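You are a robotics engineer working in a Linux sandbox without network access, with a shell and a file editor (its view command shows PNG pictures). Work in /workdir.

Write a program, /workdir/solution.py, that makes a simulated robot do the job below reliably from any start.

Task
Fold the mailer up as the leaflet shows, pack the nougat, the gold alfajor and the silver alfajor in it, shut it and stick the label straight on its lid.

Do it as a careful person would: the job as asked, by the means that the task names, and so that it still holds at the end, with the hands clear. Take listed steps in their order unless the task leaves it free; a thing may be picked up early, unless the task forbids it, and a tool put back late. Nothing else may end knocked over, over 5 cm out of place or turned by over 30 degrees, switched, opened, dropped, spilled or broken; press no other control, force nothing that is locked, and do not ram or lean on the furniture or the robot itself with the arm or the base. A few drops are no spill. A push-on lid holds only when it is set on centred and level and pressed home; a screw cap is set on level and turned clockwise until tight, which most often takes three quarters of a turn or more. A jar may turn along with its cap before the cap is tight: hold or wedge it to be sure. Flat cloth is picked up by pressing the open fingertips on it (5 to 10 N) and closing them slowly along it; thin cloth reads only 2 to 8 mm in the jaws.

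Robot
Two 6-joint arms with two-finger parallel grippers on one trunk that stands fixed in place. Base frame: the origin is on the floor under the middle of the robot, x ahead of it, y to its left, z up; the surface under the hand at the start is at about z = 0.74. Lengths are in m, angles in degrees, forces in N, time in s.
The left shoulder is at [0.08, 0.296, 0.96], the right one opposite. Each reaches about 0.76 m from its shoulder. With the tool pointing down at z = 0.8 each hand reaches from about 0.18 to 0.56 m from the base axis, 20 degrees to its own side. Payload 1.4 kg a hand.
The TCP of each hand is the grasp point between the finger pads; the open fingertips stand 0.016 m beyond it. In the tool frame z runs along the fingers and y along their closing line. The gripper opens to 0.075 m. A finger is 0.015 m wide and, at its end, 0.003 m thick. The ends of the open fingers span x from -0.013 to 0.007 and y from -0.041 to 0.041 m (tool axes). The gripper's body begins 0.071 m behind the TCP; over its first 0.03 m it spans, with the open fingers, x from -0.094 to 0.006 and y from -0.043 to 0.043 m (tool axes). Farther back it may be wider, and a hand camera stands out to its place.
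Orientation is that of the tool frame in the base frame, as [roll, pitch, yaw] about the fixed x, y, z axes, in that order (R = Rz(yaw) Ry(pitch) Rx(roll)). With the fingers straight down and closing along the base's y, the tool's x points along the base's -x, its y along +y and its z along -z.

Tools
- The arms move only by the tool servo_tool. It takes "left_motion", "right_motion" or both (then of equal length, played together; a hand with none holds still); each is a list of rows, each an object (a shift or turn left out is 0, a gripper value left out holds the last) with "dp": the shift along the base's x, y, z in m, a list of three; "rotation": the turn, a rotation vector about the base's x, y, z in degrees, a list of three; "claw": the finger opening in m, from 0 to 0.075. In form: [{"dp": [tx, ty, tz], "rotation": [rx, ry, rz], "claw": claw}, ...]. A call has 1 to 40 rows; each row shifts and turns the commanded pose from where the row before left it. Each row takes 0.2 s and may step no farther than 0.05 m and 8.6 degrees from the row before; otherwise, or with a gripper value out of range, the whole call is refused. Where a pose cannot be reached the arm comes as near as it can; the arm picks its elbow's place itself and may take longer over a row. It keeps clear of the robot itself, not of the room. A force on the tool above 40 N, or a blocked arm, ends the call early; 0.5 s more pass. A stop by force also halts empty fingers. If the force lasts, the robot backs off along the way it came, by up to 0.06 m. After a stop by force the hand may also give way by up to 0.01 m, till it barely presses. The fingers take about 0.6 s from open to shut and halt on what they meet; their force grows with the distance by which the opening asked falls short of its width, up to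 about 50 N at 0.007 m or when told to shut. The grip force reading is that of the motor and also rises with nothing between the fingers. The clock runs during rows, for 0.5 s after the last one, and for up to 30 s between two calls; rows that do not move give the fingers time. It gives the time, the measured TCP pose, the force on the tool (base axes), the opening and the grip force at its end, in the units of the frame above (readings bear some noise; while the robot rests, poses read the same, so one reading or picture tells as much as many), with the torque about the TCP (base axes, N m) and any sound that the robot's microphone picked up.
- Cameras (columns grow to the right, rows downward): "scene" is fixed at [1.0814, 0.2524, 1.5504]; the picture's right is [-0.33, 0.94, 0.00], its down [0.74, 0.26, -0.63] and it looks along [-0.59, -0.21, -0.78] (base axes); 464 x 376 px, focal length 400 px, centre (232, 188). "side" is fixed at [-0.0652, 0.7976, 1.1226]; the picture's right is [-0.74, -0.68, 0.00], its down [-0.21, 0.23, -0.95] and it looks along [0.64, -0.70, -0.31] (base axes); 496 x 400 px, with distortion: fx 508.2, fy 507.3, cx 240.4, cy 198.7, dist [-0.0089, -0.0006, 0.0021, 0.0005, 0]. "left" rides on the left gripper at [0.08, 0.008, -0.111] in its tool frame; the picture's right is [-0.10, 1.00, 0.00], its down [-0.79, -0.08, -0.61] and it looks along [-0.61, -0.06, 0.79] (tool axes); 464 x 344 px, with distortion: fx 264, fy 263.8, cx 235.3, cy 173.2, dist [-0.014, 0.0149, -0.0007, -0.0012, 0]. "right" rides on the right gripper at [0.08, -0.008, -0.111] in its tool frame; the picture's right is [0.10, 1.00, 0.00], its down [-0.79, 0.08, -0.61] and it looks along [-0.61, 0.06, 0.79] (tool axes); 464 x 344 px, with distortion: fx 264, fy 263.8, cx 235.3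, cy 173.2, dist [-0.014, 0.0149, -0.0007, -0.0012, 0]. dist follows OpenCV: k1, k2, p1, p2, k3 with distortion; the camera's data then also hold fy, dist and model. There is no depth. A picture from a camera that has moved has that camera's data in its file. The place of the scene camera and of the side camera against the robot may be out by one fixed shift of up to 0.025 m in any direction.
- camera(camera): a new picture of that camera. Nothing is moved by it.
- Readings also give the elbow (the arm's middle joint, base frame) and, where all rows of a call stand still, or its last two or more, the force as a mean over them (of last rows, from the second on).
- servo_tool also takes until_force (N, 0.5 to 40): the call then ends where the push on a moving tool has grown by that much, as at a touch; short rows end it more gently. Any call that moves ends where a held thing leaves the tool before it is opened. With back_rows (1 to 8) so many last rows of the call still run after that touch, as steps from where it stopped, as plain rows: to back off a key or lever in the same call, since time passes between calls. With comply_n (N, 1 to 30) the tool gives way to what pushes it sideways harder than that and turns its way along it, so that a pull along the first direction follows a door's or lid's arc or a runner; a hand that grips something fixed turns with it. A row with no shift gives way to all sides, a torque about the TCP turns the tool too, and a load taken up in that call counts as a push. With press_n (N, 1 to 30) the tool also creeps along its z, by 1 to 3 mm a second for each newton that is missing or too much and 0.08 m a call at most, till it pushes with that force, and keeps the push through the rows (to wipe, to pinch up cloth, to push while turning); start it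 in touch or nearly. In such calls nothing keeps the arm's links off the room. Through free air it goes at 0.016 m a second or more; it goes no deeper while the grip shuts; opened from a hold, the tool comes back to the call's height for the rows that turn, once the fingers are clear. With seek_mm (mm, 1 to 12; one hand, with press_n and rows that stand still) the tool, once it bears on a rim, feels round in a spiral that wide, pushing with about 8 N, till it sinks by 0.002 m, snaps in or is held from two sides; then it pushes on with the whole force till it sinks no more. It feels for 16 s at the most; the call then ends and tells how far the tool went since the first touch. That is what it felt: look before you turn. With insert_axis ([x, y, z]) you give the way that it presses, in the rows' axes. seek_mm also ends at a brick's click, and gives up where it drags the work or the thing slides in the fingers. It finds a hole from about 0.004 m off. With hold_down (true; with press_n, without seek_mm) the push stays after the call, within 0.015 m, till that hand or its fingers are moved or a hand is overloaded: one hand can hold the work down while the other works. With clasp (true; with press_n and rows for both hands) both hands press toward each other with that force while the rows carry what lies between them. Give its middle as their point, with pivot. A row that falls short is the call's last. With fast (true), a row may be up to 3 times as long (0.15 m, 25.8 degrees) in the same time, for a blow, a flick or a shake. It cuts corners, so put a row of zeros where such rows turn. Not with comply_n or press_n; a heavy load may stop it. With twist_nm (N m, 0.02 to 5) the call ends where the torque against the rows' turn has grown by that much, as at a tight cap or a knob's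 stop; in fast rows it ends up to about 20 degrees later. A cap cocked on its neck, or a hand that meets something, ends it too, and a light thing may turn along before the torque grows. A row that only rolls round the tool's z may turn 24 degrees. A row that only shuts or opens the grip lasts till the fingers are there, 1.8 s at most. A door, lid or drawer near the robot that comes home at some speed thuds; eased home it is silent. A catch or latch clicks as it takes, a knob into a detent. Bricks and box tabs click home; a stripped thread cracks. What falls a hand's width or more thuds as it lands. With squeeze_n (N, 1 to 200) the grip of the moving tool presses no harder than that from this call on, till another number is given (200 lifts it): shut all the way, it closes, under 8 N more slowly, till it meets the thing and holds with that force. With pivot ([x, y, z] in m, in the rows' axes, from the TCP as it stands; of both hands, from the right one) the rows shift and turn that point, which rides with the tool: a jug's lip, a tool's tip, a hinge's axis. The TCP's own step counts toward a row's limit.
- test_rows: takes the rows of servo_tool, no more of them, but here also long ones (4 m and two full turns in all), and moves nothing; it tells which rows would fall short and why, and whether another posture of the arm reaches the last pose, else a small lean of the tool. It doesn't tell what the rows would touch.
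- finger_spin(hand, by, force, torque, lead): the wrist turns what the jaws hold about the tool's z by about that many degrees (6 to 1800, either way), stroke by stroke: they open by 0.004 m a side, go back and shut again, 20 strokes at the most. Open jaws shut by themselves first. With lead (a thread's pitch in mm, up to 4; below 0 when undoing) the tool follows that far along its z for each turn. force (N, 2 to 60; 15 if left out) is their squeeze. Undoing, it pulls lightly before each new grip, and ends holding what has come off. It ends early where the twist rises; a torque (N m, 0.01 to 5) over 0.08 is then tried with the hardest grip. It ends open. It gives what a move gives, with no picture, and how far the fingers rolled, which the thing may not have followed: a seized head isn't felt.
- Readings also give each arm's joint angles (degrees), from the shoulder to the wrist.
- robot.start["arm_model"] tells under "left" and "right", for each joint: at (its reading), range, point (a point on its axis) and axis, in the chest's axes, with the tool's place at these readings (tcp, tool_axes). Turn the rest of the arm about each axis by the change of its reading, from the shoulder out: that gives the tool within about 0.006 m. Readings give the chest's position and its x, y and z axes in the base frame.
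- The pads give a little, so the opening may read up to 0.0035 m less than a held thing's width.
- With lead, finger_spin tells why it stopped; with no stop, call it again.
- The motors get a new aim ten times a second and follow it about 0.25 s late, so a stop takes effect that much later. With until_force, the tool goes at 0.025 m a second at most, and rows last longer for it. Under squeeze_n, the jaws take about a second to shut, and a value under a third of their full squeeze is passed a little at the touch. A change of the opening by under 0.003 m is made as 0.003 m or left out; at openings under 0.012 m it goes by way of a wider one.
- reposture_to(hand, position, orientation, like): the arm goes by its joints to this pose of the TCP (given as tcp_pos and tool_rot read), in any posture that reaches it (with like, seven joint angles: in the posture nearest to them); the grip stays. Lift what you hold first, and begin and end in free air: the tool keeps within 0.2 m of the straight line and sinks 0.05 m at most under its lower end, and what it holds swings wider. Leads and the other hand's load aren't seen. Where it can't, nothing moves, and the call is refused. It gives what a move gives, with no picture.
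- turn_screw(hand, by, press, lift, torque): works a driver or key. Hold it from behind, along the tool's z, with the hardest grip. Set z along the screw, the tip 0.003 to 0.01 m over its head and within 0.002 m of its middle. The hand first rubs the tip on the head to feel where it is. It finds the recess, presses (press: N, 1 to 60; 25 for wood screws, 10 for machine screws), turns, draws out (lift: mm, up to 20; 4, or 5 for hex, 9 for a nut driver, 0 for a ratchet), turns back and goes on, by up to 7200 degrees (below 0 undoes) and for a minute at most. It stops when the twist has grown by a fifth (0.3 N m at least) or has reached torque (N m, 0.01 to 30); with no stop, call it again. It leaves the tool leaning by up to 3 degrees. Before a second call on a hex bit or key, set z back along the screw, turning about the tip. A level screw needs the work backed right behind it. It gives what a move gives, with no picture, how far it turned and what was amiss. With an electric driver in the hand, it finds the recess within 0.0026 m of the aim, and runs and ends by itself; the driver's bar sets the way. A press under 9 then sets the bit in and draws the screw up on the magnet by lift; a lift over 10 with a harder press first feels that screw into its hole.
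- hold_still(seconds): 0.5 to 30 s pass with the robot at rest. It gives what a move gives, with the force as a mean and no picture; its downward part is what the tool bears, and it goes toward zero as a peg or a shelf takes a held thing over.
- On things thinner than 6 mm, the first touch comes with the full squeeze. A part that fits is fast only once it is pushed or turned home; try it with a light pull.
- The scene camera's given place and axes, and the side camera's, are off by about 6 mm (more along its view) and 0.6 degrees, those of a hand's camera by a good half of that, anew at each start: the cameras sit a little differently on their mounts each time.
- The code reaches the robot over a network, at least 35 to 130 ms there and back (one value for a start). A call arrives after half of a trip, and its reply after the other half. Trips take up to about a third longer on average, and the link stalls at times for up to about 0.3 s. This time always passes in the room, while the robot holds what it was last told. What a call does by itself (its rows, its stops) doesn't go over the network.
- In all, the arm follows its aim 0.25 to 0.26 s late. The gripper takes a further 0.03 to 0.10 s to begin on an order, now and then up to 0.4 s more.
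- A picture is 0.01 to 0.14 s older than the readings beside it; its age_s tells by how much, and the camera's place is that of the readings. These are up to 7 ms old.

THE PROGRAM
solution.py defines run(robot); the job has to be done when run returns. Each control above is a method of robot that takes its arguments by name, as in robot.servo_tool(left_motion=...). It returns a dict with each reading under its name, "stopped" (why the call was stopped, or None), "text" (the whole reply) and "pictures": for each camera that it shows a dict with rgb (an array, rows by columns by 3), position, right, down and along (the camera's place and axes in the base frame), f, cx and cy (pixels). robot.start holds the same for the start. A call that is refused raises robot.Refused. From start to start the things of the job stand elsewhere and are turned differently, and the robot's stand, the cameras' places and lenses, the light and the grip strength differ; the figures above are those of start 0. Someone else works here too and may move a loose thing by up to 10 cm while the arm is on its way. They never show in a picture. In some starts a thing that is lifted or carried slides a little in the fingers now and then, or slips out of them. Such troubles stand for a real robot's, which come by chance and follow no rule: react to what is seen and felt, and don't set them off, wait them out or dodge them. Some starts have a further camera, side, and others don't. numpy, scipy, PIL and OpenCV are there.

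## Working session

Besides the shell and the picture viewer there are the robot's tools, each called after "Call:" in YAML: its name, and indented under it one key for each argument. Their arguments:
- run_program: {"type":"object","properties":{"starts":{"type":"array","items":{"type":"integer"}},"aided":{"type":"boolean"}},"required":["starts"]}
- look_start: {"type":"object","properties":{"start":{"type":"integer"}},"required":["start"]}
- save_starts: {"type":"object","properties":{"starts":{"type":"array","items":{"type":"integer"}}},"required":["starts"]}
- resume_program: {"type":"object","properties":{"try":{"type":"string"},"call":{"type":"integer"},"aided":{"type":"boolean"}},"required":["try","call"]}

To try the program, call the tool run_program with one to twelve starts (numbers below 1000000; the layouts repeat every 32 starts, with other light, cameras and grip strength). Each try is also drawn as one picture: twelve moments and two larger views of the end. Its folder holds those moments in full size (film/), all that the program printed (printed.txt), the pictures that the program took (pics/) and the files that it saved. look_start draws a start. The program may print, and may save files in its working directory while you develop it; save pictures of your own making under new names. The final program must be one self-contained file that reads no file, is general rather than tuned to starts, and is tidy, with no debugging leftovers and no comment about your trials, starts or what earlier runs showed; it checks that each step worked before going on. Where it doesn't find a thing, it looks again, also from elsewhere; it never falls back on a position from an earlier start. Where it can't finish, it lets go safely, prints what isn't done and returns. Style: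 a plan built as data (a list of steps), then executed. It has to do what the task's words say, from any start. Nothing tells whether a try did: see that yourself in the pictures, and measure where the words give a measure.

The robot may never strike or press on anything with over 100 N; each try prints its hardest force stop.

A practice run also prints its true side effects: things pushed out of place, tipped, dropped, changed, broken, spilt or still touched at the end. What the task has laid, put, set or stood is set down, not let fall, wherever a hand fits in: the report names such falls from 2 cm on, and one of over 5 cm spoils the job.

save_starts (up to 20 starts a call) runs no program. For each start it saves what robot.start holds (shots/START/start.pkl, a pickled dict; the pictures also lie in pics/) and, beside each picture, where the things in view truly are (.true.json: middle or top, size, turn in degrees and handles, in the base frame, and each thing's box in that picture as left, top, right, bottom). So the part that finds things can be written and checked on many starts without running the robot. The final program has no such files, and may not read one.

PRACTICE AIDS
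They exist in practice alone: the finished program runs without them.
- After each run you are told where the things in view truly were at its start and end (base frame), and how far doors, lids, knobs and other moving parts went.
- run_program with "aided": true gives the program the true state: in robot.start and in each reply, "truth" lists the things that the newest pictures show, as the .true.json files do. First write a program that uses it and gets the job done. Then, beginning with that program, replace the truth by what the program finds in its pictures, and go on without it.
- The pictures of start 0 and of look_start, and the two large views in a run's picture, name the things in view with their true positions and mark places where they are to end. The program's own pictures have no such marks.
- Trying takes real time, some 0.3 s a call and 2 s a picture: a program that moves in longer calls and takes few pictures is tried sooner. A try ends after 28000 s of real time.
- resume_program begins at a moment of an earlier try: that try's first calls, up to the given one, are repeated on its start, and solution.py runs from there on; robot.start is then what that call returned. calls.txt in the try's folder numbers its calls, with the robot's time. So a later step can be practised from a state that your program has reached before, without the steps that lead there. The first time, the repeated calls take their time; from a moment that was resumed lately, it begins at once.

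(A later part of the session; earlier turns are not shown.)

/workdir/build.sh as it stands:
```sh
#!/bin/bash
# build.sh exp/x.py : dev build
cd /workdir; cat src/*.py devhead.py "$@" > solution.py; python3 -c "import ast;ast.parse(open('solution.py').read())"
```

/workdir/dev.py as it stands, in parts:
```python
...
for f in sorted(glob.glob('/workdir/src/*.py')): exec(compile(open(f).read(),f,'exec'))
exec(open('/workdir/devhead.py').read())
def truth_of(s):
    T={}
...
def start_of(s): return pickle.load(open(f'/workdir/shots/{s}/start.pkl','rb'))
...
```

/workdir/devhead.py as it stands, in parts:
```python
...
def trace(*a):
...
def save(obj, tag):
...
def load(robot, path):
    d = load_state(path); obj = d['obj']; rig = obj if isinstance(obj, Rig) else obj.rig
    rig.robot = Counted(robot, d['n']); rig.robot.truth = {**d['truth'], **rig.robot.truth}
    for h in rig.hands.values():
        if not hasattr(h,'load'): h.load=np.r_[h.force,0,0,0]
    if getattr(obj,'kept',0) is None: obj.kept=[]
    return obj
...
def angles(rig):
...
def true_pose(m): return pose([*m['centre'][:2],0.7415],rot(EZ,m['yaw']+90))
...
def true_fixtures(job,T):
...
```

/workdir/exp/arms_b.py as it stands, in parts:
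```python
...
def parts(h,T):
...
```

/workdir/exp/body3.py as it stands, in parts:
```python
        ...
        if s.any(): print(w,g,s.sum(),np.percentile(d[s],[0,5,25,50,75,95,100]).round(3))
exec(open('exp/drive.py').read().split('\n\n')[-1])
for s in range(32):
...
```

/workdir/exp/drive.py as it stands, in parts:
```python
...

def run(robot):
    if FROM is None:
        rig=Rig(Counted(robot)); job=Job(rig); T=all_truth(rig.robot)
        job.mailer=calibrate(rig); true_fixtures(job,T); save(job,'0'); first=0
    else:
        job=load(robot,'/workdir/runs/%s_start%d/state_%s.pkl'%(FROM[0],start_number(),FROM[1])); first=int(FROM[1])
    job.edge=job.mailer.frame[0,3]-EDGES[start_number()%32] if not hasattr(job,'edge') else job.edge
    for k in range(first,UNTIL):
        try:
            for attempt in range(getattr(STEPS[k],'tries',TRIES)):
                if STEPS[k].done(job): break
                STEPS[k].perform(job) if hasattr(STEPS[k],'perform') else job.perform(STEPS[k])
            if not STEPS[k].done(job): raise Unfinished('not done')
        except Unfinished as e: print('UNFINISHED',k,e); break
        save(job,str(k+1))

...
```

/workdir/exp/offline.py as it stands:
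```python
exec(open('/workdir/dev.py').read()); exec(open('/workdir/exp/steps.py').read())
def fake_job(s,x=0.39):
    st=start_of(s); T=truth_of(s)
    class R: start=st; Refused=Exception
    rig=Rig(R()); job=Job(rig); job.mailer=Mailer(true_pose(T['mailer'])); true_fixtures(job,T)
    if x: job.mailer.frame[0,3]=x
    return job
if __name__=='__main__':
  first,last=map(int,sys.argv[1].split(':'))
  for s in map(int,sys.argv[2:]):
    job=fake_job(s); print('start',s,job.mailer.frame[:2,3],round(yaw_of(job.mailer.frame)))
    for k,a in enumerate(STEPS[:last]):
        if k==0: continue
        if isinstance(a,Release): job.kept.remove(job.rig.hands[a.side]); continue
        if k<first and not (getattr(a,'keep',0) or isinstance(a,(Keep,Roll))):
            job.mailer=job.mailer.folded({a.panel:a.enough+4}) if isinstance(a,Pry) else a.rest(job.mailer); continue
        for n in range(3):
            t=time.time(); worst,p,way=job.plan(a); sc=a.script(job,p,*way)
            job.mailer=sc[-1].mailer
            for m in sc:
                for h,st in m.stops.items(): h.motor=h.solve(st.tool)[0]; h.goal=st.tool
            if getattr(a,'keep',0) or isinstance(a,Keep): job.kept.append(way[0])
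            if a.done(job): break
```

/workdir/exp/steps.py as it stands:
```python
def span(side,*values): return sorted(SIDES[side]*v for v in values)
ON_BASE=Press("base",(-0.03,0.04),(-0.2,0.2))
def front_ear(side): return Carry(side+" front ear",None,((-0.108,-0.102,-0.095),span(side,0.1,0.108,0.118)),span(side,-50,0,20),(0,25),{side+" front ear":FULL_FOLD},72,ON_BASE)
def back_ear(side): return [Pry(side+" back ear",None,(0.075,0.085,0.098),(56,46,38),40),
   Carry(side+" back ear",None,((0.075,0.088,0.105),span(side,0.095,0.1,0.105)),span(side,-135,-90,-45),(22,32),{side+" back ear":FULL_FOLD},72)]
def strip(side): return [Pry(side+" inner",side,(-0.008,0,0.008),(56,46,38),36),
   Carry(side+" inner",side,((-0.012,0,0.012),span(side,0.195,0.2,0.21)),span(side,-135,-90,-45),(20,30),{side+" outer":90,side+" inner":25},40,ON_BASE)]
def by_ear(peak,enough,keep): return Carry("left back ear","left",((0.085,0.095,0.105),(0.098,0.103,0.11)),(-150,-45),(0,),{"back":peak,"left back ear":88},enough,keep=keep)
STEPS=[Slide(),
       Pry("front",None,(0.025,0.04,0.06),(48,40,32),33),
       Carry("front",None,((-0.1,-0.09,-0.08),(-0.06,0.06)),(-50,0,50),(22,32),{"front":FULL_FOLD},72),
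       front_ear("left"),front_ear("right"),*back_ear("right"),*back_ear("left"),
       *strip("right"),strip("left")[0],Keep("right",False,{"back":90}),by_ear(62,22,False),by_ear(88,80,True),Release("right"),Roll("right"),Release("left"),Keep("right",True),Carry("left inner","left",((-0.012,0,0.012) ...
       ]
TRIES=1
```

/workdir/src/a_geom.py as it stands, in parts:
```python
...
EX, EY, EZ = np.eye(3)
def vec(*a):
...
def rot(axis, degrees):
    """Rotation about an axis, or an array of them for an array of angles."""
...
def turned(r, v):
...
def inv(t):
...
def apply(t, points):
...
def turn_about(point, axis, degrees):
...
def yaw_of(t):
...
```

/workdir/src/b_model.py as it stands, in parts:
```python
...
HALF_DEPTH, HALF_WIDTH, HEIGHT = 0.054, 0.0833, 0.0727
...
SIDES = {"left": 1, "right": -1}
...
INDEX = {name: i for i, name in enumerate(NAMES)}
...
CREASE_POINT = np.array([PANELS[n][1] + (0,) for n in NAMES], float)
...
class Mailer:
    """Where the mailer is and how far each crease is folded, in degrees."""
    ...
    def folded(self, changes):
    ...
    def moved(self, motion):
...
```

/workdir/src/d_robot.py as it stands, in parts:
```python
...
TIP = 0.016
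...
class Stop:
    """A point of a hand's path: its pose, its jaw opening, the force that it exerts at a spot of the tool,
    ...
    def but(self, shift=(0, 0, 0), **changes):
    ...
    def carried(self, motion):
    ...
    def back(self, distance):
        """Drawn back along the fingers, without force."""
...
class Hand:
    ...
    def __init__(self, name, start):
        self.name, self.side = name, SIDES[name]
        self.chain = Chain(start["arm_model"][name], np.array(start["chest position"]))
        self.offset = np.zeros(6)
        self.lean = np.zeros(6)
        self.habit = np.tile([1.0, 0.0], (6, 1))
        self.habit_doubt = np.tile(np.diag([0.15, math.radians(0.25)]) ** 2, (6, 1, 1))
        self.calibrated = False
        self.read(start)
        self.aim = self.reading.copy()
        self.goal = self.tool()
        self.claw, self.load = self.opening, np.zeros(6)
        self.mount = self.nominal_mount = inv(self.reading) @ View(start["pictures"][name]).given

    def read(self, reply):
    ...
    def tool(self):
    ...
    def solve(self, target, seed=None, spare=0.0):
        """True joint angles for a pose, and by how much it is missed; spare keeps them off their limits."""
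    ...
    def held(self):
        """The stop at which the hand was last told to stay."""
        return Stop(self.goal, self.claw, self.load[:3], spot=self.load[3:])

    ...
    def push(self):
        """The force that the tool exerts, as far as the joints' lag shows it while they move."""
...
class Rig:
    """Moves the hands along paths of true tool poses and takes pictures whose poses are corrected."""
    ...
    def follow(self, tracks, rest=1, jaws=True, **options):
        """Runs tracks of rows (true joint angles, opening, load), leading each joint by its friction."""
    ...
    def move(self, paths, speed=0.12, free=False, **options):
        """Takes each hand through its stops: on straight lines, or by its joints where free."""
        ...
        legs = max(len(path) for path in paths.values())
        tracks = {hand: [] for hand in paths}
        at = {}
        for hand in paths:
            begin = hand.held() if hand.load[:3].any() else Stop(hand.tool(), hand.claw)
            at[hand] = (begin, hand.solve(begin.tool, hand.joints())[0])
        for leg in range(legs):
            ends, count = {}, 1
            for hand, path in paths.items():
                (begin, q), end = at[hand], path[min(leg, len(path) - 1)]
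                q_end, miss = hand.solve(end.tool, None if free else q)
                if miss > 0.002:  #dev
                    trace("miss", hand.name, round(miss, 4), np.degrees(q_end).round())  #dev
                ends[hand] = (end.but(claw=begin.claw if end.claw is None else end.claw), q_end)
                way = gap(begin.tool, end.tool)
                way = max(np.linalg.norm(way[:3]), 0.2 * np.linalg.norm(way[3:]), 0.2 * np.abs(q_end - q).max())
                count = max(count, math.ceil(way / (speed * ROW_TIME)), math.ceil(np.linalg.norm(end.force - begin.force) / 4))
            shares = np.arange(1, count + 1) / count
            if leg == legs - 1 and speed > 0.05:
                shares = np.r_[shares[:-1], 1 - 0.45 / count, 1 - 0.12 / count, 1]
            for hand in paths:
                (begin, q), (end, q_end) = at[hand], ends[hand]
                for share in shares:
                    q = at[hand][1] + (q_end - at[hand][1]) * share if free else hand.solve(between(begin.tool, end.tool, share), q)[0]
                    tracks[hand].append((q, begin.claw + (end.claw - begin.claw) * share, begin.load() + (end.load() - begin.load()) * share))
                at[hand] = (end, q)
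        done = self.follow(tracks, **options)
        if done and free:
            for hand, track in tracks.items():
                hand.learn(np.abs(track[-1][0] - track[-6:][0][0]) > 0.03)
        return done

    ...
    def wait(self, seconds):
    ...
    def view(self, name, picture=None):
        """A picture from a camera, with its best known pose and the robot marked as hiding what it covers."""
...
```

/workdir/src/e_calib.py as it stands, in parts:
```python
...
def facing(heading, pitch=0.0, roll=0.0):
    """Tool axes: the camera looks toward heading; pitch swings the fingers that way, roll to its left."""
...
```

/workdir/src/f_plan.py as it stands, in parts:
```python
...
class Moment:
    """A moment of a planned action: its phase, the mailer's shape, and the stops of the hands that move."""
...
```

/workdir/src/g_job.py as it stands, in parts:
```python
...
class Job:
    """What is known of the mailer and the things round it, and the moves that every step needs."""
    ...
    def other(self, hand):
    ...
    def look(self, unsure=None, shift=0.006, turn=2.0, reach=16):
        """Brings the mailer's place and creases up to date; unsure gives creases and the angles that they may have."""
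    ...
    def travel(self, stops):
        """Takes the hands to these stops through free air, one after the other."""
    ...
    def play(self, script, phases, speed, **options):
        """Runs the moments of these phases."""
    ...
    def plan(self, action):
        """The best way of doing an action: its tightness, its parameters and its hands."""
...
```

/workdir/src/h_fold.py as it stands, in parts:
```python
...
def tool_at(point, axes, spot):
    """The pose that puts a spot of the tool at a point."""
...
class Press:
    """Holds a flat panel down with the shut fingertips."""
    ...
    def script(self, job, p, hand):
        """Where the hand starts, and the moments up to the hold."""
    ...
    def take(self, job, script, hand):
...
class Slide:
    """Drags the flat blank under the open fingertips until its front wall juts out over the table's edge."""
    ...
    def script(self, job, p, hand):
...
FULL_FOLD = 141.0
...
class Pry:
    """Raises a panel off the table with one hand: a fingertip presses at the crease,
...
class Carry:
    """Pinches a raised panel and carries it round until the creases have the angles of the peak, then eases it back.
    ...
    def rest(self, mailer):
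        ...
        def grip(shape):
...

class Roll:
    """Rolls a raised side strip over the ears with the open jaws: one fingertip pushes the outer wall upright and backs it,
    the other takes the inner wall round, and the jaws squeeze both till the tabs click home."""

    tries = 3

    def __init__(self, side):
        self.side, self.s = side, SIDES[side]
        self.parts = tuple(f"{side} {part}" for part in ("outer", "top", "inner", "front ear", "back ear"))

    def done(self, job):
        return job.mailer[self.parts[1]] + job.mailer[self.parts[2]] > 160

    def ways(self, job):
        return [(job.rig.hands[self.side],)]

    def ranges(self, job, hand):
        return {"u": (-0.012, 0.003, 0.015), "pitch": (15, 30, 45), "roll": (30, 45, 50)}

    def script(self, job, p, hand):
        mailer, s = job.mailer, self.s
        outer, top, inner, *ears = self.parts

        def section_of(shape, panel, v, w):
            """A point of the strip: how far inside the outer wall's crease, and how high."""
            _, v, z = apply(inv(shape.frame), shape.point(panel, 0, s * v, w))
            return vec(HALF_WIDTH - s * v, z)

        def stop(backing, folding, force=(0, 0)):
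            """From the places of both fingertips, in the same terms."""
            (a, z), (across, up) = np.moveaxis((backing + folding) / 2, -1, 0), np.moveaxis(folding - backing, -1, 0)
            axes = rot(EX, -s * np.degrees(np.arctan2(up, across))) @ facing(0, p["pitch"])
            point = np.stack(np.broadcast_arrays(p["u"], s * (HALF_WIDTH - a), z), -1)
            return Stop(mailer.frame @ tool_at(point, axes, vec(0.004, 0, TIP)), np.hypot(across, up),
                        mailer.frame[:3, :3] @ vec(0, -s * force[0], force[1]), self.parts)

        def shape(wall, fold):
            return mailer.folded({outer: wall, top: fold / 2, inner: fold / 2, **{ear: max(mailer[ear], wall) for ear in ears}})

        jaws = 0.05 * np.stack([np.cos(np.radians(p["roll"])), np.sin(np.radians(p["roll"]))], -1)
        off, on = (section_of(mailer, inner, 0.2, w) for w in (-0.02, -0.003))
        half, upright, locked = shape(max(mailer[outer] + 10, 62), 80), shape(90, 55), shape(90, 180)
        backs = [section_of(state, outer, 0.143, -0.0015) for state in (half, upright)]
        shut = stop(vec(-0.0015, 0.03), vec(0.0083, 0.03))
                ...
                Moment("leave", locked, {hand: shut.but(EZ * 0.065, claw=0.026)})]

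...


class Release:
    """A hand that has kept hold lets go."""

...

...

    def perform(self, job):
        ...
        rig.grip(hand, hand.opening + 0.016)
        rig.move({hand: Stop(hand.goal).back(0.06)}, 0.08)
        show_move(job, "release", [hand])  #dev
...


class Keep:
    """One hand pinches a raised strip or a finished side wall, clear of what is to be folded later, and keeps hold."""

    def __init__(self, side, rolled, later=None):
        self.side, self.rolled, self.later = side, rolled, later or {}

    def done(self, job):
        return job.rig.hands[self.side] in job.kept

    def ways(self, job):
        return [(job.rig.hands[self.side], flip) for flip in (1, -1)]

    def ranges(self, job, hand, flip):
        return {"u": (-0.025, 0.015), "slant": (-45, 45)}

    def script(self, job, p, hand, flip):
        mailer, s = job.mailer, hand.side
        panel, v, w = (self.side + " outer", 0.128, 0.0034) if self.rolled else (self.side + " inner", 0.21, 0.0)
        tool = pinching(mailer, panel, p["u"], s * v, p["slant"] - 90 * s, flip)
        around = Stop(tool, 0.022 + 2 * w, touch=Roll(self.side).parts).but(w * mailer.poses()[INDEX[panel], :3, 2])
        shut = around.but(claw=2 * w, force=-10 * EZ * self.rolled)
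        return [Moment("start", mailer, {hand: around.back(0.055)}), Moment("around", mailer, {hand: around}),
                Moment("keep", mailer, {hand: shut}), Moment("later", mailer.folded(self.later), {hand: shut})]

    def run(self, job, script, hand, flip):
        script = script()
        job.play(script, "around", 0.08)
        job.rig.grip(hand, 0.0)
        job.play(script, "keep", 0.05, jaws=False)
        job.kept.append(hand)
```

```bash
cd /workdir; cut -c1-220 runs/035_start14/printed.txt | head -24; cd runs/035_start14; ls pics | grep png | tail -24 | tr '\n' ' '; python3 ../../mont.py ../../v/a.png 4 0.9 $(ls pics/*.png | tail -17 | head -16)
```

```text
PLAN Keep  ['right', 1] cost 0.30 worst 0.25 1 u=0.00972 slant=-22.8 call 511
  look [(265, 292), (279, 415), (157, 173)] err 0.7 0.6 -0.1 f 73/70 Lfe 78/? Lbe 84/? Li 42/38 Rfe 79/83 Rbe 84/81 Ro 41/41 Ri 45/39
  around  r off[ 1 -1 1] F[0.1 0.1 0. ] f70 Lfe81 Rbe81 Rfe83 Ri39 Rlidw1 Ro41 Rt1 M[0.404, 0.12, 0.742] 7
  keep    r off[ 0 -2 0] F[0.1 0.4 0. ] f70 Lfe81 Rbe81 Rfe83 Ri43 Rlidw1 Ro41 Rt2 M[0.405, 0.118, 0.742] 7
== saved 13 call 519 sim 1010 real 488 {'servo_tool': [5, 11, 0, 1010], 'camera': [3, 2, 3, 0]}
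PLAN Carry left back ear ['left', -1, 0] cost 1.17 worst 0.25 2 u=0.0958 v=0.105 aim=-99.4 call 519
  look [(241, 264), (112, 166), (163, 177)] err 0.4 -0.4 -0.3 f 71/? Lfe 78/? Lbe 83/82 Li 40/? Rfe 79/83 Rbe 83/81 Ro 41/40 Rt -0/2 Ri 44/44
  around  l off[3 1 0] F[ 1. -0.3 0.7] Lbe82 Llidw1 Lt1 Rfe83 Ri45 Ro40 Rt2 M[0.405, 0.119, 0.742] 7
  shut    l off[2 0 1] F[ 1.1 -0.1 0.7] Lbe82 Llidw1 Lt1 Rfe83 Ri45 Ro39 Rt2 M[0.404, 0.119, 0.742] 7
  opening 0.002
  fold    l off[-1 2 1] F[ 2.6 -0.8 -8.4] b62 Lbe88 Lfe81 Llidw1 Lt1 Rbe81 Ri46 Ro38 Rt2 M[0.404, 0.12, 0.742] 7
  dwell   l off[-1 2 1] F[ 1.7 -0.6 -7.9] b62 Lbe88 Lfe81 Llidw1 Lt1 Rbe81 Ri47 Ro37 Rt2 M[0.404, 0.12, 0.741] 7
  ease    l off[5 0 1] F[-0.5 -0.2 1.2] b33 Lbe83 Lfe81 Llidw1 Rbe81 Rfe83 Ri48 Ro37 Rt2 M[0.406, 0.12, 0.741] 6
  leave   l off[1 1 0] F[ 0.1 -0.  0.7] b29 Lbe83 Lfe81 Llidw1 Rbe81 Rfe83 Ri48 Ro37 Rt2 M[0.406, 0.12, 0.741] 6
  look [(276, 305), (127, 178), (159, 169)] err 0.3 -0.3 0.2 f 71/? b 29/29 Lfe 78/81 Lbe 84/83 Li 39/? Rfe 79/83 Rbe 82/81 Ro 38/37 Rt -0/2 Ri 46/48
== saved 14 call 534 sim 1045 real 572 {'servo_tool': [13, 71, 0, 1038], 'camera': [9, 7, 9, 0], 'hold_still': [1, 13, 0, 8]}
PLAN Carry left back ear ['left', -1, 0] cost 1.18 worst 0.28 2 u=0.105 v=0.103 aim=-128 call 534
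  look [(202, 227), (102, 164), (156, 165)] err 0.3 -1.3 0.2 f 71/? b 29/29 Lfe 78/? Lbe 84/83 Li 40/? Rfe 79/83 Rbe 82/81 Ro 37/35 Rt -0/3 Ri 48/49
  around  l off[ 0 2 -5] F[ 0.8 -0.1 2. ] b29 Lbe83 Llidw1 Rbe81 Rfe83 Ri49 Ro35 Rt3 M[0.406, 0.121, 0.742] 6
  shut    l off[-1 0 -4] F[1. 0. 1.8] b28 Lbe83 Llidw1 Lo1 Rbe81 Rfe83 Ri49 Ro35 Rt3 M[0.405, 0.122, 0.742] 6
  opening 0.002
  fold    l off[-3 3 -4] F[-1.7 -0.1 -3.9] b87 Lbe88 Lfe81 Llidw1 Lo1 Lt1 Ri49 Rlidw1 Ro34 Rt3 M[0.401, 0.123, 0.742] 7
  keep    l off[-4 3 -5] F[-2.  0. -8.1] b87 Lbe88 Lfe81 Llidw1 Lo1 Lt1 Ri50 Rlidw1 Ro34 Rt3 M[0.401, 0.123, 0.742] 7
  look [(294, 339), (44, 54), (100, 106)] err -0.7 -1.7 0.2 f 71/? b 86/87 Lfe 81/81 Lbe 87/88 Li 39/? Rfe 79/? Rbe 82/? Ro 35/34 Rt -0/3 Ri 48/50
605_right.png 609_scene.png 610_left.png 611_right.png 613_scene.png 614_left.png 615_right.png 618_scene.png 619_right.png 621_scene.png 622_right.png 624_scene.png 625_right.png 627_scene.png 628_right.png 630_scene.png 631_right.png 634_scene.png 635_right.png 637_scene.png 638_right.png 643_scene.png 644_left.png 645_right.png 
```

View /workdir/v/a.png

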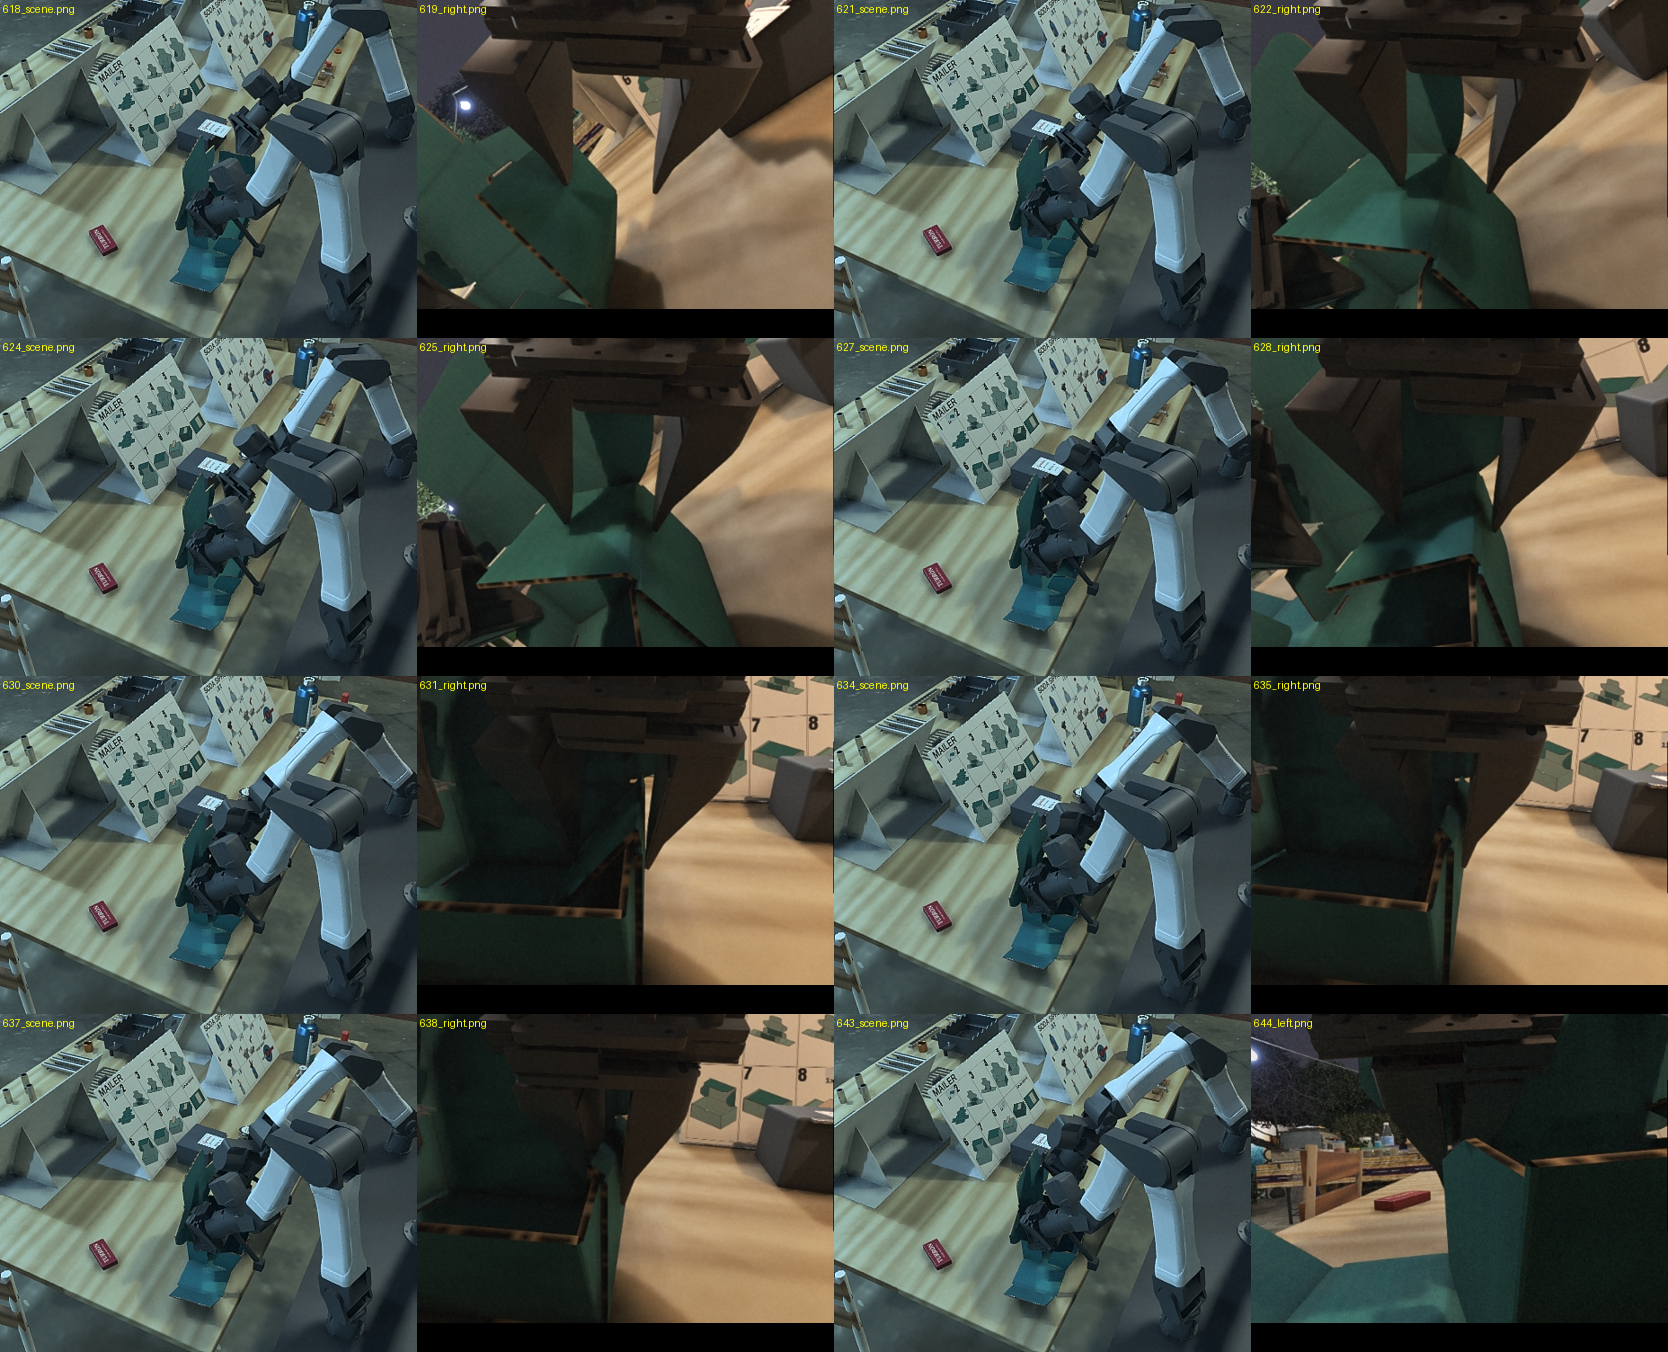

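```bash
cd /workdir
cat > exp/r1.py <<'E'
def run(robot):
    job=load(robot,'/workdir/runs/035_start14/state_16.pkl'); rig=job.rig; a=Roll("right"); hand=rig.right
    worst,p,way=job.plan(a); job.travel(a.script(job,p,hand)[0].stops); job.look()
    sc=a.script(job,p,hand)
    job.play(sc,"near",0.08); job.play(sc,"push",0.06)
    roll=[m for m in sc if m.phase=="roll"]
    def say(t): trace(t,'open %.4f'%hand.opening,'F',hand.push().round(1),'z %.4f'%hand.tool()[2,3],angles(rig))
    for m in roll[:3]: job.play([m],"roll",0.05); rig.view("right"); say('roll')
    shut=roll[3].stops[hand]
    rig.move({hand:shut.but(EZ*0.015,claw=0.018)},0.05); rig.wait(3); say('18')
    rig.grip(hand,0.0,squeeze_n=10); say('sq10')
    for f in (10,20,28):
        rig.move({hand:shut.but(EZ*0.010,force=-f*EZ)},0.05,jaws=False); rig.wait(1); say('down %d'%f)
    rig.move({hand:Stop(hand.tool())},0.05,jaws=False); say('unload')
    for k in range(2):
        rig.grip(hand,0.025,squeeze_n=200); say('opened'); rig.view("right")
        rig.move({hand:shut.but(EZ*0.02,claw=0.025)},0.05); say('up')
        rig.grip(hand,0.0,squeeze_n=12); say('sq12')
        for f in (15,28):
            rig.move({hand:shut.but(EZ*0.012,force=-f*EZ)},0.05,jaws=False); rig.wait(1); say('down %d'%f)
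        rig.move({hand:Stop(hand.tool())},0.05,jaws=False); say('unload')
    rig.grip(hand,0.035,squeeze_n=200); say('opened'); rig.view("right")
    save(job,'x')
E
./build.sh exp/r1.py
```

```text
(no output)
```

Call:
resume_program:
  try: "035_start14"
  call: 552
  aided: true

```text
start 14: the program ran to its end; ended at 1153 s after 42 calls; force stops 0; side effects: sb box left back ear is still touched; sb box right inner is still touched; picture: runs/036_start14/film.png
truly, at the start (base frame, m): mailer middle [0.456, 0.097, 0.741], turned -85.0 degrees; nougat middle [0.643, 0.29, 0.748], turned -30.0 degrees; mailer inside top [0.46, 0.097, 0.743], turned -85.0 degrees; gold alfajor middle [0.465, -0.243, 0.749], turned -52.0 degrees; silver alfajor middle [0.514, -0.333, 0.749], turned 104.0 degrees; label middle [0.549, -0.16, 0.815], turned -93.0 degrees; mailer front wall middle [0.366, 0.089, 0.741], turned to -0.0 degrees (shut 90.0, open 0.0); mailer left front ear middle [0.358, 0.193, 0.741], turned to -0.0 degrees (shut 90.0, open 0.0); mailer right inner wall middle [0.473, -0.102, 0.741], turned to 0.0 degrees (shut 90.0, open 0.0); mailer left outer wall middle [0.445, 0.216, 0.741], turned to -0.0 degrees (shut 90.0, open 0.0); mailer right front ear middle [0.376, -0.015, 0.741], turned to -0.0 degrees (shut 90.0, open 0.0); mailer right wall top middle [0.469, -0.063, 0.741], turned to 0.0 degrees (shut 90.0, open 0.0); mailer left wall top middle [0.442, 0.256, 0.741], turned to 0.0 degrees (shut 90.0, open 0.0); mailer right outer wall middle [0.466, -0.023, 0.741], turned to -0.0 degrees (shut 90.0, open 0.0); mailer left inner wall middle [0.439, 0.295, 0.741], turned to 0.0 degrees (shut 90.0, open 0.0); label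 feeder middle [0.59, -0.163, 0.777], turned -93.0 degrees
truly, at the end (base frame, m): mailer middle [0.4, 0.117, 0.741], turned -82.0 degrees; nougat middle [0.643, 0.29, 0.748], turned -30.0 degrees; gold alfajor middle [0.465, -0.243, 0.749], turned -52.0 degrees; silver alfajor middle [0.514, -0.333, 0.749], turned 104.0 degrees; label middle [0.549, -0.16, 0.815], turned -93.0 degrees; mailer right outer wall middle [0.413, 0.035, 0.778], turned to 89.9 degrees (shut 90.0, open 0.0); mailer right inner wall middle [0.411, 0.048, 0.784], turned to 117.6 degrees (shut 90.0, open 0.0); mailer left back ear middle [0.42, 0.203, 0.778], turned to 85.1 degrees (shut 90.0, open 0.0); mailer right front ear middle [0.367, 0.032, 0.783], turned to 89.5 degrees (shut 90.0, open 0.0); mailer right wall top middle [0.412, 0.038, 0.817], turned to 49.6 degrees (shut 90.0, open 0.0); mailer right back ear middle [0.443, 0.043, 0.778], turned to 89.5 degrees (shut 90.0, open 0.0); mailer left front ear middle [0.343, 0.194, 0.783], turned to 81.0 degrees (shut 90.0, open 0.0); mailer left outer wall middle [0.383, 0.236, 0.742], turned to 0.2 degrees (shut 90.0, open 0.0); mailer left lid wing middle [0.445, 0.224, 0.866], turned to 1.0 degrees (shut 90.0, open 0.0); mailer back wall middle [0.456, 0.126, 0.778], turned to 87.4 degrees (shut 90.0, open 0.0); mailer front wall middle [0.333, 0.108, 0.775], turned to 67.5 degrees (shut 90.0, open 0.0)
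truly, parts that move: mailer front wall turns from 90 (shut) to 0 (open) degrees: -0 at the start, -0 to 70.4 on the way, 67.5 at the end; mailer left front ear turns from 90 (shut) to 0 (open) degrees: -0 at the start, -0 to 81.1 on the way, 81 at the end; mailer right inner wall turns from 90 (shut) to 0 (open) degrees: 0 at the start, 0 to 129.2 on the way, 117.6 at the end; mailer left outer wall turns from 90 (shut) to 0 (open) degrees: -0 at the start, -0.1 to 0.8 on the way, 0.2 at the end; mailer right front ear turns from 90 (shut) to 0 (open) degrees: -0 at the start, -0 to 90.1 on the way, 89.5 at the end; mailer right wall top turns from 90 (shut) to 0 (open) degrees: 0 at the start, 0 to 59.2 on the way, 49.6 at the end; mailer left wall top turns from 90 (shut) to 0 (open) degrees: 0 at the start, 0 to 0.9 on the way, 0.8 at the end; mailer right outer wall turns from 90 (shut) to 0 (open) degrees: -0 at the start, -0 to 90.4 on the way, 89.9 at the end
0.7973 b87 Lbe88 Lfe81 Llidw1 Lo1 Rbe90 Rfe90 Ri123 Ro90 Rt42 M[0.398, 0.121, 0.743] 6
sq10 open 0.0162 F [-1.2 -0.9  2.2] z 0.7973 b87 Lbe88 Lfe81 Llidw1 Lo1 Rbe90 Rfe90 Ri123 Ro90 Rt45 M[0.398, 0.121, 0.743] 6
down 10 open 0.0149 F [-0.5 -1.1 -9.3] z 0.7929 b87 Lbe88 Lfe81 Llidw1 Lo1 Rbe90 Rfe90 Ri123 Ro90 Rt48 M[0.397, 0.12, 0.741] 6
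down 20 open 0.0139 F [ -0.6  -1.5 -18.3] z 0.7905 b87 Lbe88 Lfe81 Llidw1 Lo1 Rbe90 Rfe90 Ri122 Ro90 Rt50 M[0.397, 0.12, 0.741] 6
down 28 open 0.0112 F [ -2.5  -3.8 -18.3] z 0.7694 b87 Lbe88 Lfe81 Llidw1 Lo1 Rbe90 Rfe90 Ri122 Ro90 Rt55 M[0.397, 0.12, 0.741] 5
unload open 0.0106 F [-1.1 -0.8  0.8] z 0.7695 b87 Lbe88 Lfe81 Llidw1 Lo1 Rbe90 Rfe90 Ri122 Ro90 Rt56 M[0.397, 0.12, 0.741] 6
opened open 0.0257 F [-0.7 -1.3  1.1] z 0.7691 b87 Lbe88 Lfe81 Llidw1 Lo1 Rbe90 Rfe90 Ri119 Ro90 Rt50 M[0.397, 0.12, 0.741] 6
up open 0.0248 F [ 0.5 -0.2  0.3] z 0.8077 b87 f69 Lbe85 Lfe81 Llidw1 Rbe89 Rfe89 Ri112 Ro89 Rt39 M[0.401, 0.117, 0.741] 9
sq12 open 0.0125 F [ 0.6  1.1 -0.8] z 0.8086 b87 Lbe85 Lfe81 Llidw1 Rbe91 Rfe90 Ri122 Rlidw1 Ro90 Rt48 M[0.401, 0.118, 0.742] 9
down 15 open 0.0102 F [ -1.8  -1.3 -10.7] z 0.7841 b87 f69 Lbe85 Lfe81 Llidw1 Rbe90 Rfe90 Ri122 Ro90 Rt56 M[0.401, 0.118, 0.741] 8
down 28 open 0.0086 F [ -2.5  -2.3 -22.3] z 0.7807 b87 f68 Lbe85 Lfe81 Llidw1 Rbe90 Rfe90 Ri122 Ro90 Rt58 M[0.4, 0.118, 0.741] 8
unload open 0.0086 F [-0.4 -0.  -1.1] z 0.7852 b87 f68 Lbe85 Lfe81 Llidw1 Rbe90 Rfe90 Ri122 Ro90 Rt58 M[0.4, 0.118, 0.741] 8
opened open 0.0248 F [ 0.1 -0.7 -0.3] z 0.7840 b87 f68 Lbe85 Lfe81 Llidw1 Rbe90 Rfe90 Ri118 Ro90 Rt50 M[0.4, 0.118, 0.741] 8
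up open 0.0248 F [ 0.4 -0.1  0.4] z 0.8065 b87 f68 Lbe85 Lfe81 Llidw1 Rbe89 Rfe89 Ri111 Ro89 Rt42 M[0.401, 0.117, 0.741] 9
sq12 open 0.0099 F [ 0.5  1.1 -0.9] z 0.8073 b87 Lbe85 Lfe81 Llidw1 Rbe90 Rfe90 Ri123 Rlidw1 Ro90 Rt54 M[0.401, 0.117, 0.742] 8
down 15 open 0.0092 F [ -1.2  -0.7 -11.8] z 0.7869 b87 f68 Lbe85 Lfe81 Llidw1 Rbe90 Rfe90 Ri121 Ro90 Rt59 M[0.401, 0.118, 0.741] 8
down 28 open 0.0089 F [ -1.6  -2.  -22.6] z 0.7825 b87 f68 Lbe85 Lfe81 Llidw1 Rbe90 Rfe90 Ri120 Ro90 Rt59 M[0.4, 0.118, 0.741] 8
unload open 0.0089 F [-1.  -0.4  0.7] z 0.7839 b87 f68 Lbe85 Lfe81 Llidw1 Rbe90 Rfe90 Ri120 Ro90 Rt59 M[0.4, 0.117, 0.741] 8
opened open 0.0350 F [-0.7 -0.6  1.1] z 0.7811 b87 f68 Lbe85 Lfe81 Llidw1 Rbe90 Rfe90 Ri118 Ro90 Rt50 M[0.4, 0.117, 0.741] 8
== saved x call 594 sim 1153 real 328 {'servo_tool': [25, 127, 0, 1139], 'camera': [9, 8, 9, 0], 'hold_still': [8, 29, 0, 14]}
```

```bash
cd /workdir
python3 - <<'E'
s=open('src/h_fold.py').read()
a=s.index('class Roll:'); b=s.index('class Release:')
s=s[:a]+'''class Roll:
    """Rolls a side strip over the ears. The hand that keeps hold tips the mailer so that a fingertip gets under the strip.
    With the jaws open, one tip then backs the outer wall, the other takes the inner wall round, and both squeeze till the tabs click home."""

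    tries = 3

    def __init__(self, side):
        self.side, self.s = side, SIDES[side]
        self.parts = tuple(f"{side} {part}" for part in ("outer", "top", "inner", "front ear", "back ear"))

    def done(self, job):
        return job.mailer[self.parts[1]] + job.mailer[self.parts[2]] > 160

    def ways(self, job):
        return [(job.rig.hands[self.side], tilt) for tilt in ((22, 30, 14) if job.mailer[self.parts[0]] < 30 else (0,))]

    def ranges(self, job, hand, tilt):
        return {"u": (-0.012, 0.003, 0.015), "low pitch": (0, 25, 50), "pitch": (15, 30, 50), "low roll": (35, 48, 60), "roll": (30, 45, 50)}

    def script(self, job, p, hand, tilt):
        mailer, s, keeper = job.mailer, self.s, job.other(hand)
        outer, top, inner, *ears = self.parts
        opposite = keeper.name + " outer"

        def section_of(shape, panel, v, w):
            """A point of the strip: how far inside the outer wall's crease, and how high."""
            _, v, z = apply(inv(mailer.frame), shape.point(panel, 0, s * v, w))
            return vec(HALF_WIDTH - s * v, z)

        def stop(backing, folding, force=(0, 0), pitch=p["pitch"]):
            """From the places of both fingertips, in the same terms."""
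            (a, z), (across, up) = np.moveaxis((backing + folding) / 2, -1, 0), np.moveaxis(folding - backing, -1, 0)
            axes = rot(EX, -s * np.degrees(np.arctan2(up, across))) @ facing(0, pitch)
            point = np.stack(np.broadcast_arrays(p["u"], s * (HALF_WIDTH - a), z), -1)
            return Stop(mailer.frame @ tool_at(point, axes, vec(0.004, 0, TIP)), np.hypot(across, up),
                        mailer.frame[:3, :3] @ vec(0, -s * force[0], force[1]), self.parts)

        def shape(wall, fold=0):
            return mailer.folded({outer: wall, top: max(mailer[top], min(fold, 90)), inner: max(mailer[inner], fold - 90), **{ear: max(mailer[ear], wall) for ear in ears}})

        def tipped(phase, wall, angle, v, w):
            """The mailer tipped about its opposite crease, with the shut fingers beside a point of the strip."""
            motion = turn_about(apply(mailer.frame, CREASE_POINT[INDEX[opposite]]), mailer.frame[:3, 0], s * angle)
            state = shape(wall).folded({opposite: max(mailer[opposite], angle)}).moved(motion)
            tip = section_of(state, inner, v, w)
            return Moment(phase, state, {hand: stop(tip - 0.002 * slant(p["low roll"]), tip, pitch=p["low pitch"]), keeper: keeper.held().carried(motion)})

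        def slant(degrees):
            return np.stack([np.cos(np.radians(degrees)), np.sin(np.radians(degrees))], -1)

        jaws, begin = 0.05 * slant(p["roll"]), max(mailer[outer], 0)
        beside = tipped("tip", begin, tilt, 0.255, -0.015)
        half, upright, locked = shape(86), shape(90, 50), shape(90, 180)
        backs = [section_of(state, outer, 0.143, -0.0015) for state in (shape(62), upright)]
        shut = stop(vec(-0.0015, 0.03), vec(0.0083, 0.03))
        return [Moment("start", mailer, {hand: beside.stops[hand].but(touch=())}), beside, tipped("under", begin, tilt, 0.205, -0.022),
                tipped("under", begin, tilt, 0.198, -0.006), tipped("lift", max(begin, 25), tilt / 2, 0.195, -0.005), tipped("lift", max(begin, 55), 0, 0.193, -0.004),
                Moment("push", half, {hand: stop(backs[0], backs[0] + jaws, (2, 0))}), Moment("push", upright, {hand: stop(backs[1], backs[1] + jaws, (3, 0))}),
                Moment("roll", shape(90, 90), {hand: stop(vec(-0.0015, 0.057), vec(0.05, 0.078), (2, -2))}),
                Moment("roll", shape(90, 135), {hand: stop(vec(-0.0015, 0.04), vec(0.04, 0.043), (1, -3))}),
                Moment("roll", shape(90, 165), {hand: stop(vec(-0.0015, 0.032), vec(0.02, 0.032), (0, -2))}),
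                Moment("roll", locked, {hand: shut}), Moment("leave", locked, {hand: shut.but(claw=0.026)}),
                Moment("leave", locked, {hand: shut.but(EZ * 0.065, claw=0.026)})]

    def run(self, job, script, hand, tilt):
        script, rig = script(), job.rig
        for moment in script:  #dev
            moment.phase in ("tip", "under", "lift", "push", "roll") and (job.play([moment], moment.phase, 0.06), rig.view(hand.name))  #dev
        True or job.play(script, "tip under lift push roll", 0.06)
        rig.grip(hand, 0.0)
        trace("  opening", hand.opening, angles(rig))  #dev
        rig.wait(2.0)
        rig.grip(hand, 0.026)
        job.play(script, "leave", 0.08)
        job.mailer = script[-1].mailer
        job.look({self.parts[2]: range(0, 90, 15)}, shift=0.01, turn=3, reach=24)


class Hold:
    """One hand keeps a flat panel pressed down."""

    def __init__(self, side, press):
        self.side, self.press = side, press

    def done(self, job):
        return job.rig.hands[self.side] in job.kept

    def ways(self, job):
        return [(job.rig.hands[self.side],)]

    def ranges(self, job, hand):
        return self.press.ranges(hand)

    def script(self, job, p, hand):
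        start, hold = self.press.script(job, p, hand)
        return [Moment("start", job.mailer, {hand: start}), *hold, Moment("later", job.mailer.folded({"back": 90}), hold[-1].stops)]

    def run(self, job, script, hand):
        self.press.take(job, script(), hand)
        job.kept.append(hand)


'''+s[b:]
a=s.index('class Keep:')
s=s[:a]+'''class Keep:
    """One hand pinches a finished side wall and keeps the mailer pressed down."""

    def __init__(self, side):
        self.side = side

    def done(self, job):
        return job.rig.hands[self.side] in job.kept

    def ways(self, job):
        return [(job.rig.hands[self.side],)]

    def ranges(self, job, hand):
        return {"u": (-0.025, -0.005, 0.015), "pitch": (10, 30, 50)}

    def script(self, job, p, hand):
        frame, axes = job.mailer.frame, facing(0, p["pitch"])
        point = np.stack(np.broadcast_arrays(p["u"], hand.side * (HALF_WIDTH - 0.0034), 0.042), -1)
        foot = turned(np.swapaxes(axes, -1, -2), -0.042 * EZ) + EZ * TIP
        around = Stop(frame @ tool_at(point, axes, EZ * TIP), 0.03, touch=Roll(self.side).parts, spot=foot)
        return [Moment("start", job.mailer, {hand: around.but(EZ * 0.055)}), Moment("around", job.mailer, {hand: around}),
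                Moment("keep", job.mailer, {hand: around.but(claw=0.009, force=-10 * EZ)})]

    def run(self, job, script, hand):
        script = script()
        job.play(script, "around", 0.08)
        job.rig.grip(hand, 0.0)
        job.play(script, "keep", 0.05, jaws=False)
        job.kept.append(hand)
'''
s=s.replace("rig.move({hand: Stop(hand.goal).back(0.06)}, 0.08)","rig.move({hand: Stop(hand.goal).but(EZ * 0.06)}, 0.08)")
open('src/h_fold.py','w').write(s)
s=open('src/d_robot.py').read()
s=s.replace("return Stop(self.goal, self.claw, self.load[:3], spot=self.load[3:])","return Stop(self.goal, self.claw, self.load[:3], self.touch, self.load[3:])")
s=s.replace("self.claw, self.load = self.opening, np.zeros(6)","self.claw, self.load, self.touch = self.opening, np.zeros(6), ()")
s=s.replace("""        done = self.follow(tracks, **options)
""","""        for hand, path in paths.items():
            hand.touch = path[-1].touch
        done = self.follow(tracks, **options)
""")
open('src/d_robot.py','w').write(s)
s=open('devhead.py').read()
s=s.replace("        if not hasattr(h,'load')","        if not hasattr(h,'touch'): h.touch=()\n        if not hasattr(h,'load')")
open('devhead.py','w').write(s)
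open('exp/steps.py','w').write('''def span(side,*values): return sorted(SIDES[side]*v for v in values)
ON_BASE=Press("base",(-0.03,0.04),(-0.2,0.2))
def front_ear(side): return Carry(side+" front ear",None,((-0.108,-0.102,-0.095),span(side,0.1,0.108,0.118)),span(side,-50,0,20),(0,25),{side+" front ear":FULL_FOLD},72,ON_BASE)
def back_ear(side): return [Pry(side+" back ear",None,(0.075,0.085,0.098),(56,46,38),40),
   Carry(side+" back ear",None,((0.075,0.088,0.105),span(side,0.095,0.1,0.105)),span(side,-135,-90,-45),(22,32),{side+" back ear":FULL_FOLD},72)]
def by_ear(side,peak,enough,keep): return Carry(side+" back ear",side,((0.085,0.095,0.105),span(side,0.098,0.103,0.11)),span(side,-150,-45),(0,),{"back":peak,side+" back ear":88},enough,keep=keep)
def steps(near,far): return [Slide(),
       Pry("front",None,(0.025,0.04,0.06),(48,40,32),33),
       Carry("front",None,((-0.1,-0.09,-0.08),(-0.06,0.06)),(-50,0,50),(22,32),{"front":FULL_FOLD},72),
       front_ear("left"),front_ear("right"),*back_ear(far),*back_ear(near),
       Hold(far,Press("base",(-0.04,0.03),span(far,0.14,0.22))),by_ear(near,62,22,False),by_ear(near,88,80,True),Release(far),Roll(far),Release(near),Keep(far),Roll(near),Release(far)
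       ]
def steps_of(job): return steps(*(("left","right") if job.mailer.frame[1,3]>0.0 else ("right","left")))
TRIES=1
''')
open('exp/offline.py','w').write('''exec(open('/workdir/dev.py').read()); exec(open('/workdir/exp/steps.py').read())
def fake_job(s,x=0.39):
    st=start_of(s); T=truth_of(s)
    class R: start=st; Refused=Exception
    rig=Rig(R()); job=Job(rig); job.mailer=Mailer(true_pose(T['mailer'])); true_fixtures(job,T)
    if x: job.mailer.frame[0,3]=x
    return job
def dry(job,first,last,STEPS=None):
    out=[]
    for k,a in enumerate((STEPS or steps_of(job))[:last]):
        if k==0: continue
        if isinstance(a,Release): job.kept.remove(job.rig.hands[a.side]); continue
        if k<first and isinstance(a,(Pry,Carry)) and not getattr(a,'keep',0):
            job.mailer=job.mailer.folded({a.panel:a.enough+4}) if isinstance(a,Pry) else a.rest(job.mailer); continue
        w=0
        for n in range(3):
            worst,p,way=job.plan(a); sc=a.script(job,p,*way); w=max(w,worst)
            for m in sc:
                if m.phase=='later': continue
                job.mailer=m.mailer
                for h,st in m.stops.items(): h.motor=h.solve(st.tool)[0]; h.goal=st.tool; h.claw=float(st.claw); h.load=st.load(); h.touch=st.touch
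            if getattr(a,'keep',0) or isinstance(a,(Keep,Hold)): job.kept.append(way[0])
            if a.done(job): break
        out.append((k,w,way[0].name[0]))
    return out
if __name__=='__main__':
  first,last=map(int,sys.argv[1].split(':'))
  for s in map(int,sys.argv[2:]):
    job=fake_job(s); print('start',s,job.mailer.frame[:2,3],round(yaw_of(job.mailer.frame)))
    dry(job,first,last)
''')
s=open('exp/drive.py').read()
s=s.replace("    for k in range(first,UNTIL):","    if not hasattr(job,'sides'): job.sides=('left','right') if job.mailer.frame[1,3]>0 else ('right','left')\n    STEPS=steps(*job.sides)\n    for k in range(first,min(UNTIL,len(STEPS))):")
open('exp/drive.py','w').write(s)
E
python3 exp/offline.py 9:22 14 26 2>&1 | cut -c1-260
```

```text
start 14 [0.39  0.097] 5
PLAN Hold  ['right'] cost 0.00 worst 0.00 1 hold u=-0.0203 hold v=-0.212 hold heading=-55.6 hold pitch=9.93 hold roll=0.0138 call 0
PLAN Carry left back ear ['left', -1, 0] cost 1.34 worst 0.26 2 u=0.0962 v=0.104 aim=-98.5 call 0
PLAN Carry left back ear ['left', -1, 0] cost 1.40 worst 0.34 2 u=0.105 v=0.103 aim=-130 call 0
PLAN Roll  ['right', 22] cost 6.21 worst 0.68 3 u=0.0137 low pitch=16.3 pitch=49.5 low roll=58.9 roll=48.7 call 0
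PLAN Keep  ['right'] cost 0.01 worst 0.07 1 u=-0.00537 pitch=31 call 0
PLAN Roll  ['left', 22] cost 4.94 worst 0.78 3 u=0.011 low pitch=15.2 pitch=50 low roll=59.1 roll=48.9 call 0
  key roll ['left'] [(0.0, 0), (0.0, 0), (0.0, 2), (0.07, 21), (0.73, 36)] []
  key roll ['left'] [(0.0, 0), (0.0, 0), (0.34, 41), (0.07, 21), (0.78, 36)] []
start 26 [ 0.39  -0.025] 2
PLAN Hold  ['left'] cost 0.00 worst 0.00 1 hold u=-0.00138 hold v=0.211 hold heading=11.6 hold pitch=9.91 hold roll=-0.17 call 0
PLAN Carry right back ear ['right', 1, 0] cost 1.63 worst 0.40 1 u=0.1 v=-0.108 aim=92.4 call 0
PLAN Carry right back ear ['right', 1, 0] cost 1.88 worst 0.59 1 u=0.105 v=-0.102 aim=125 call 0
PLAN Roll  ['left', 22] cost 10.18 worst 0.70 3 u=-0.0102 low pitch=15 pitch=28.5 low roll=59.4 roll=48.4 call 0
  key under ['left', 'right'] [(0.0, 0), (0.0, 0), (0.0, 0), (0.0, 0), (0.7, 15), (0.59, 33), (0.0, 0)] ['l:left inner']
PLAN Keep  ['left'] cost 0.01 worst 0.07 1 u=-0.00546 pitch=31 call 0
PLAN Roll  ['right', 22] cost 5.50 worst 0.78 3 u=0.00486 low pitch=14.3 pitch=50 low roll=59.2 roll=48.9 call 0
  key roll ['right'] [(0.0, 0), (0.0, 0), (0.0, 3), (0.07, 20), (0.73, 36)] []
  key roll ['right'] [(0.0, 0), (0.0, 0), (0.51, 40), (0.07, 20), (0.78, 36)] []
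```

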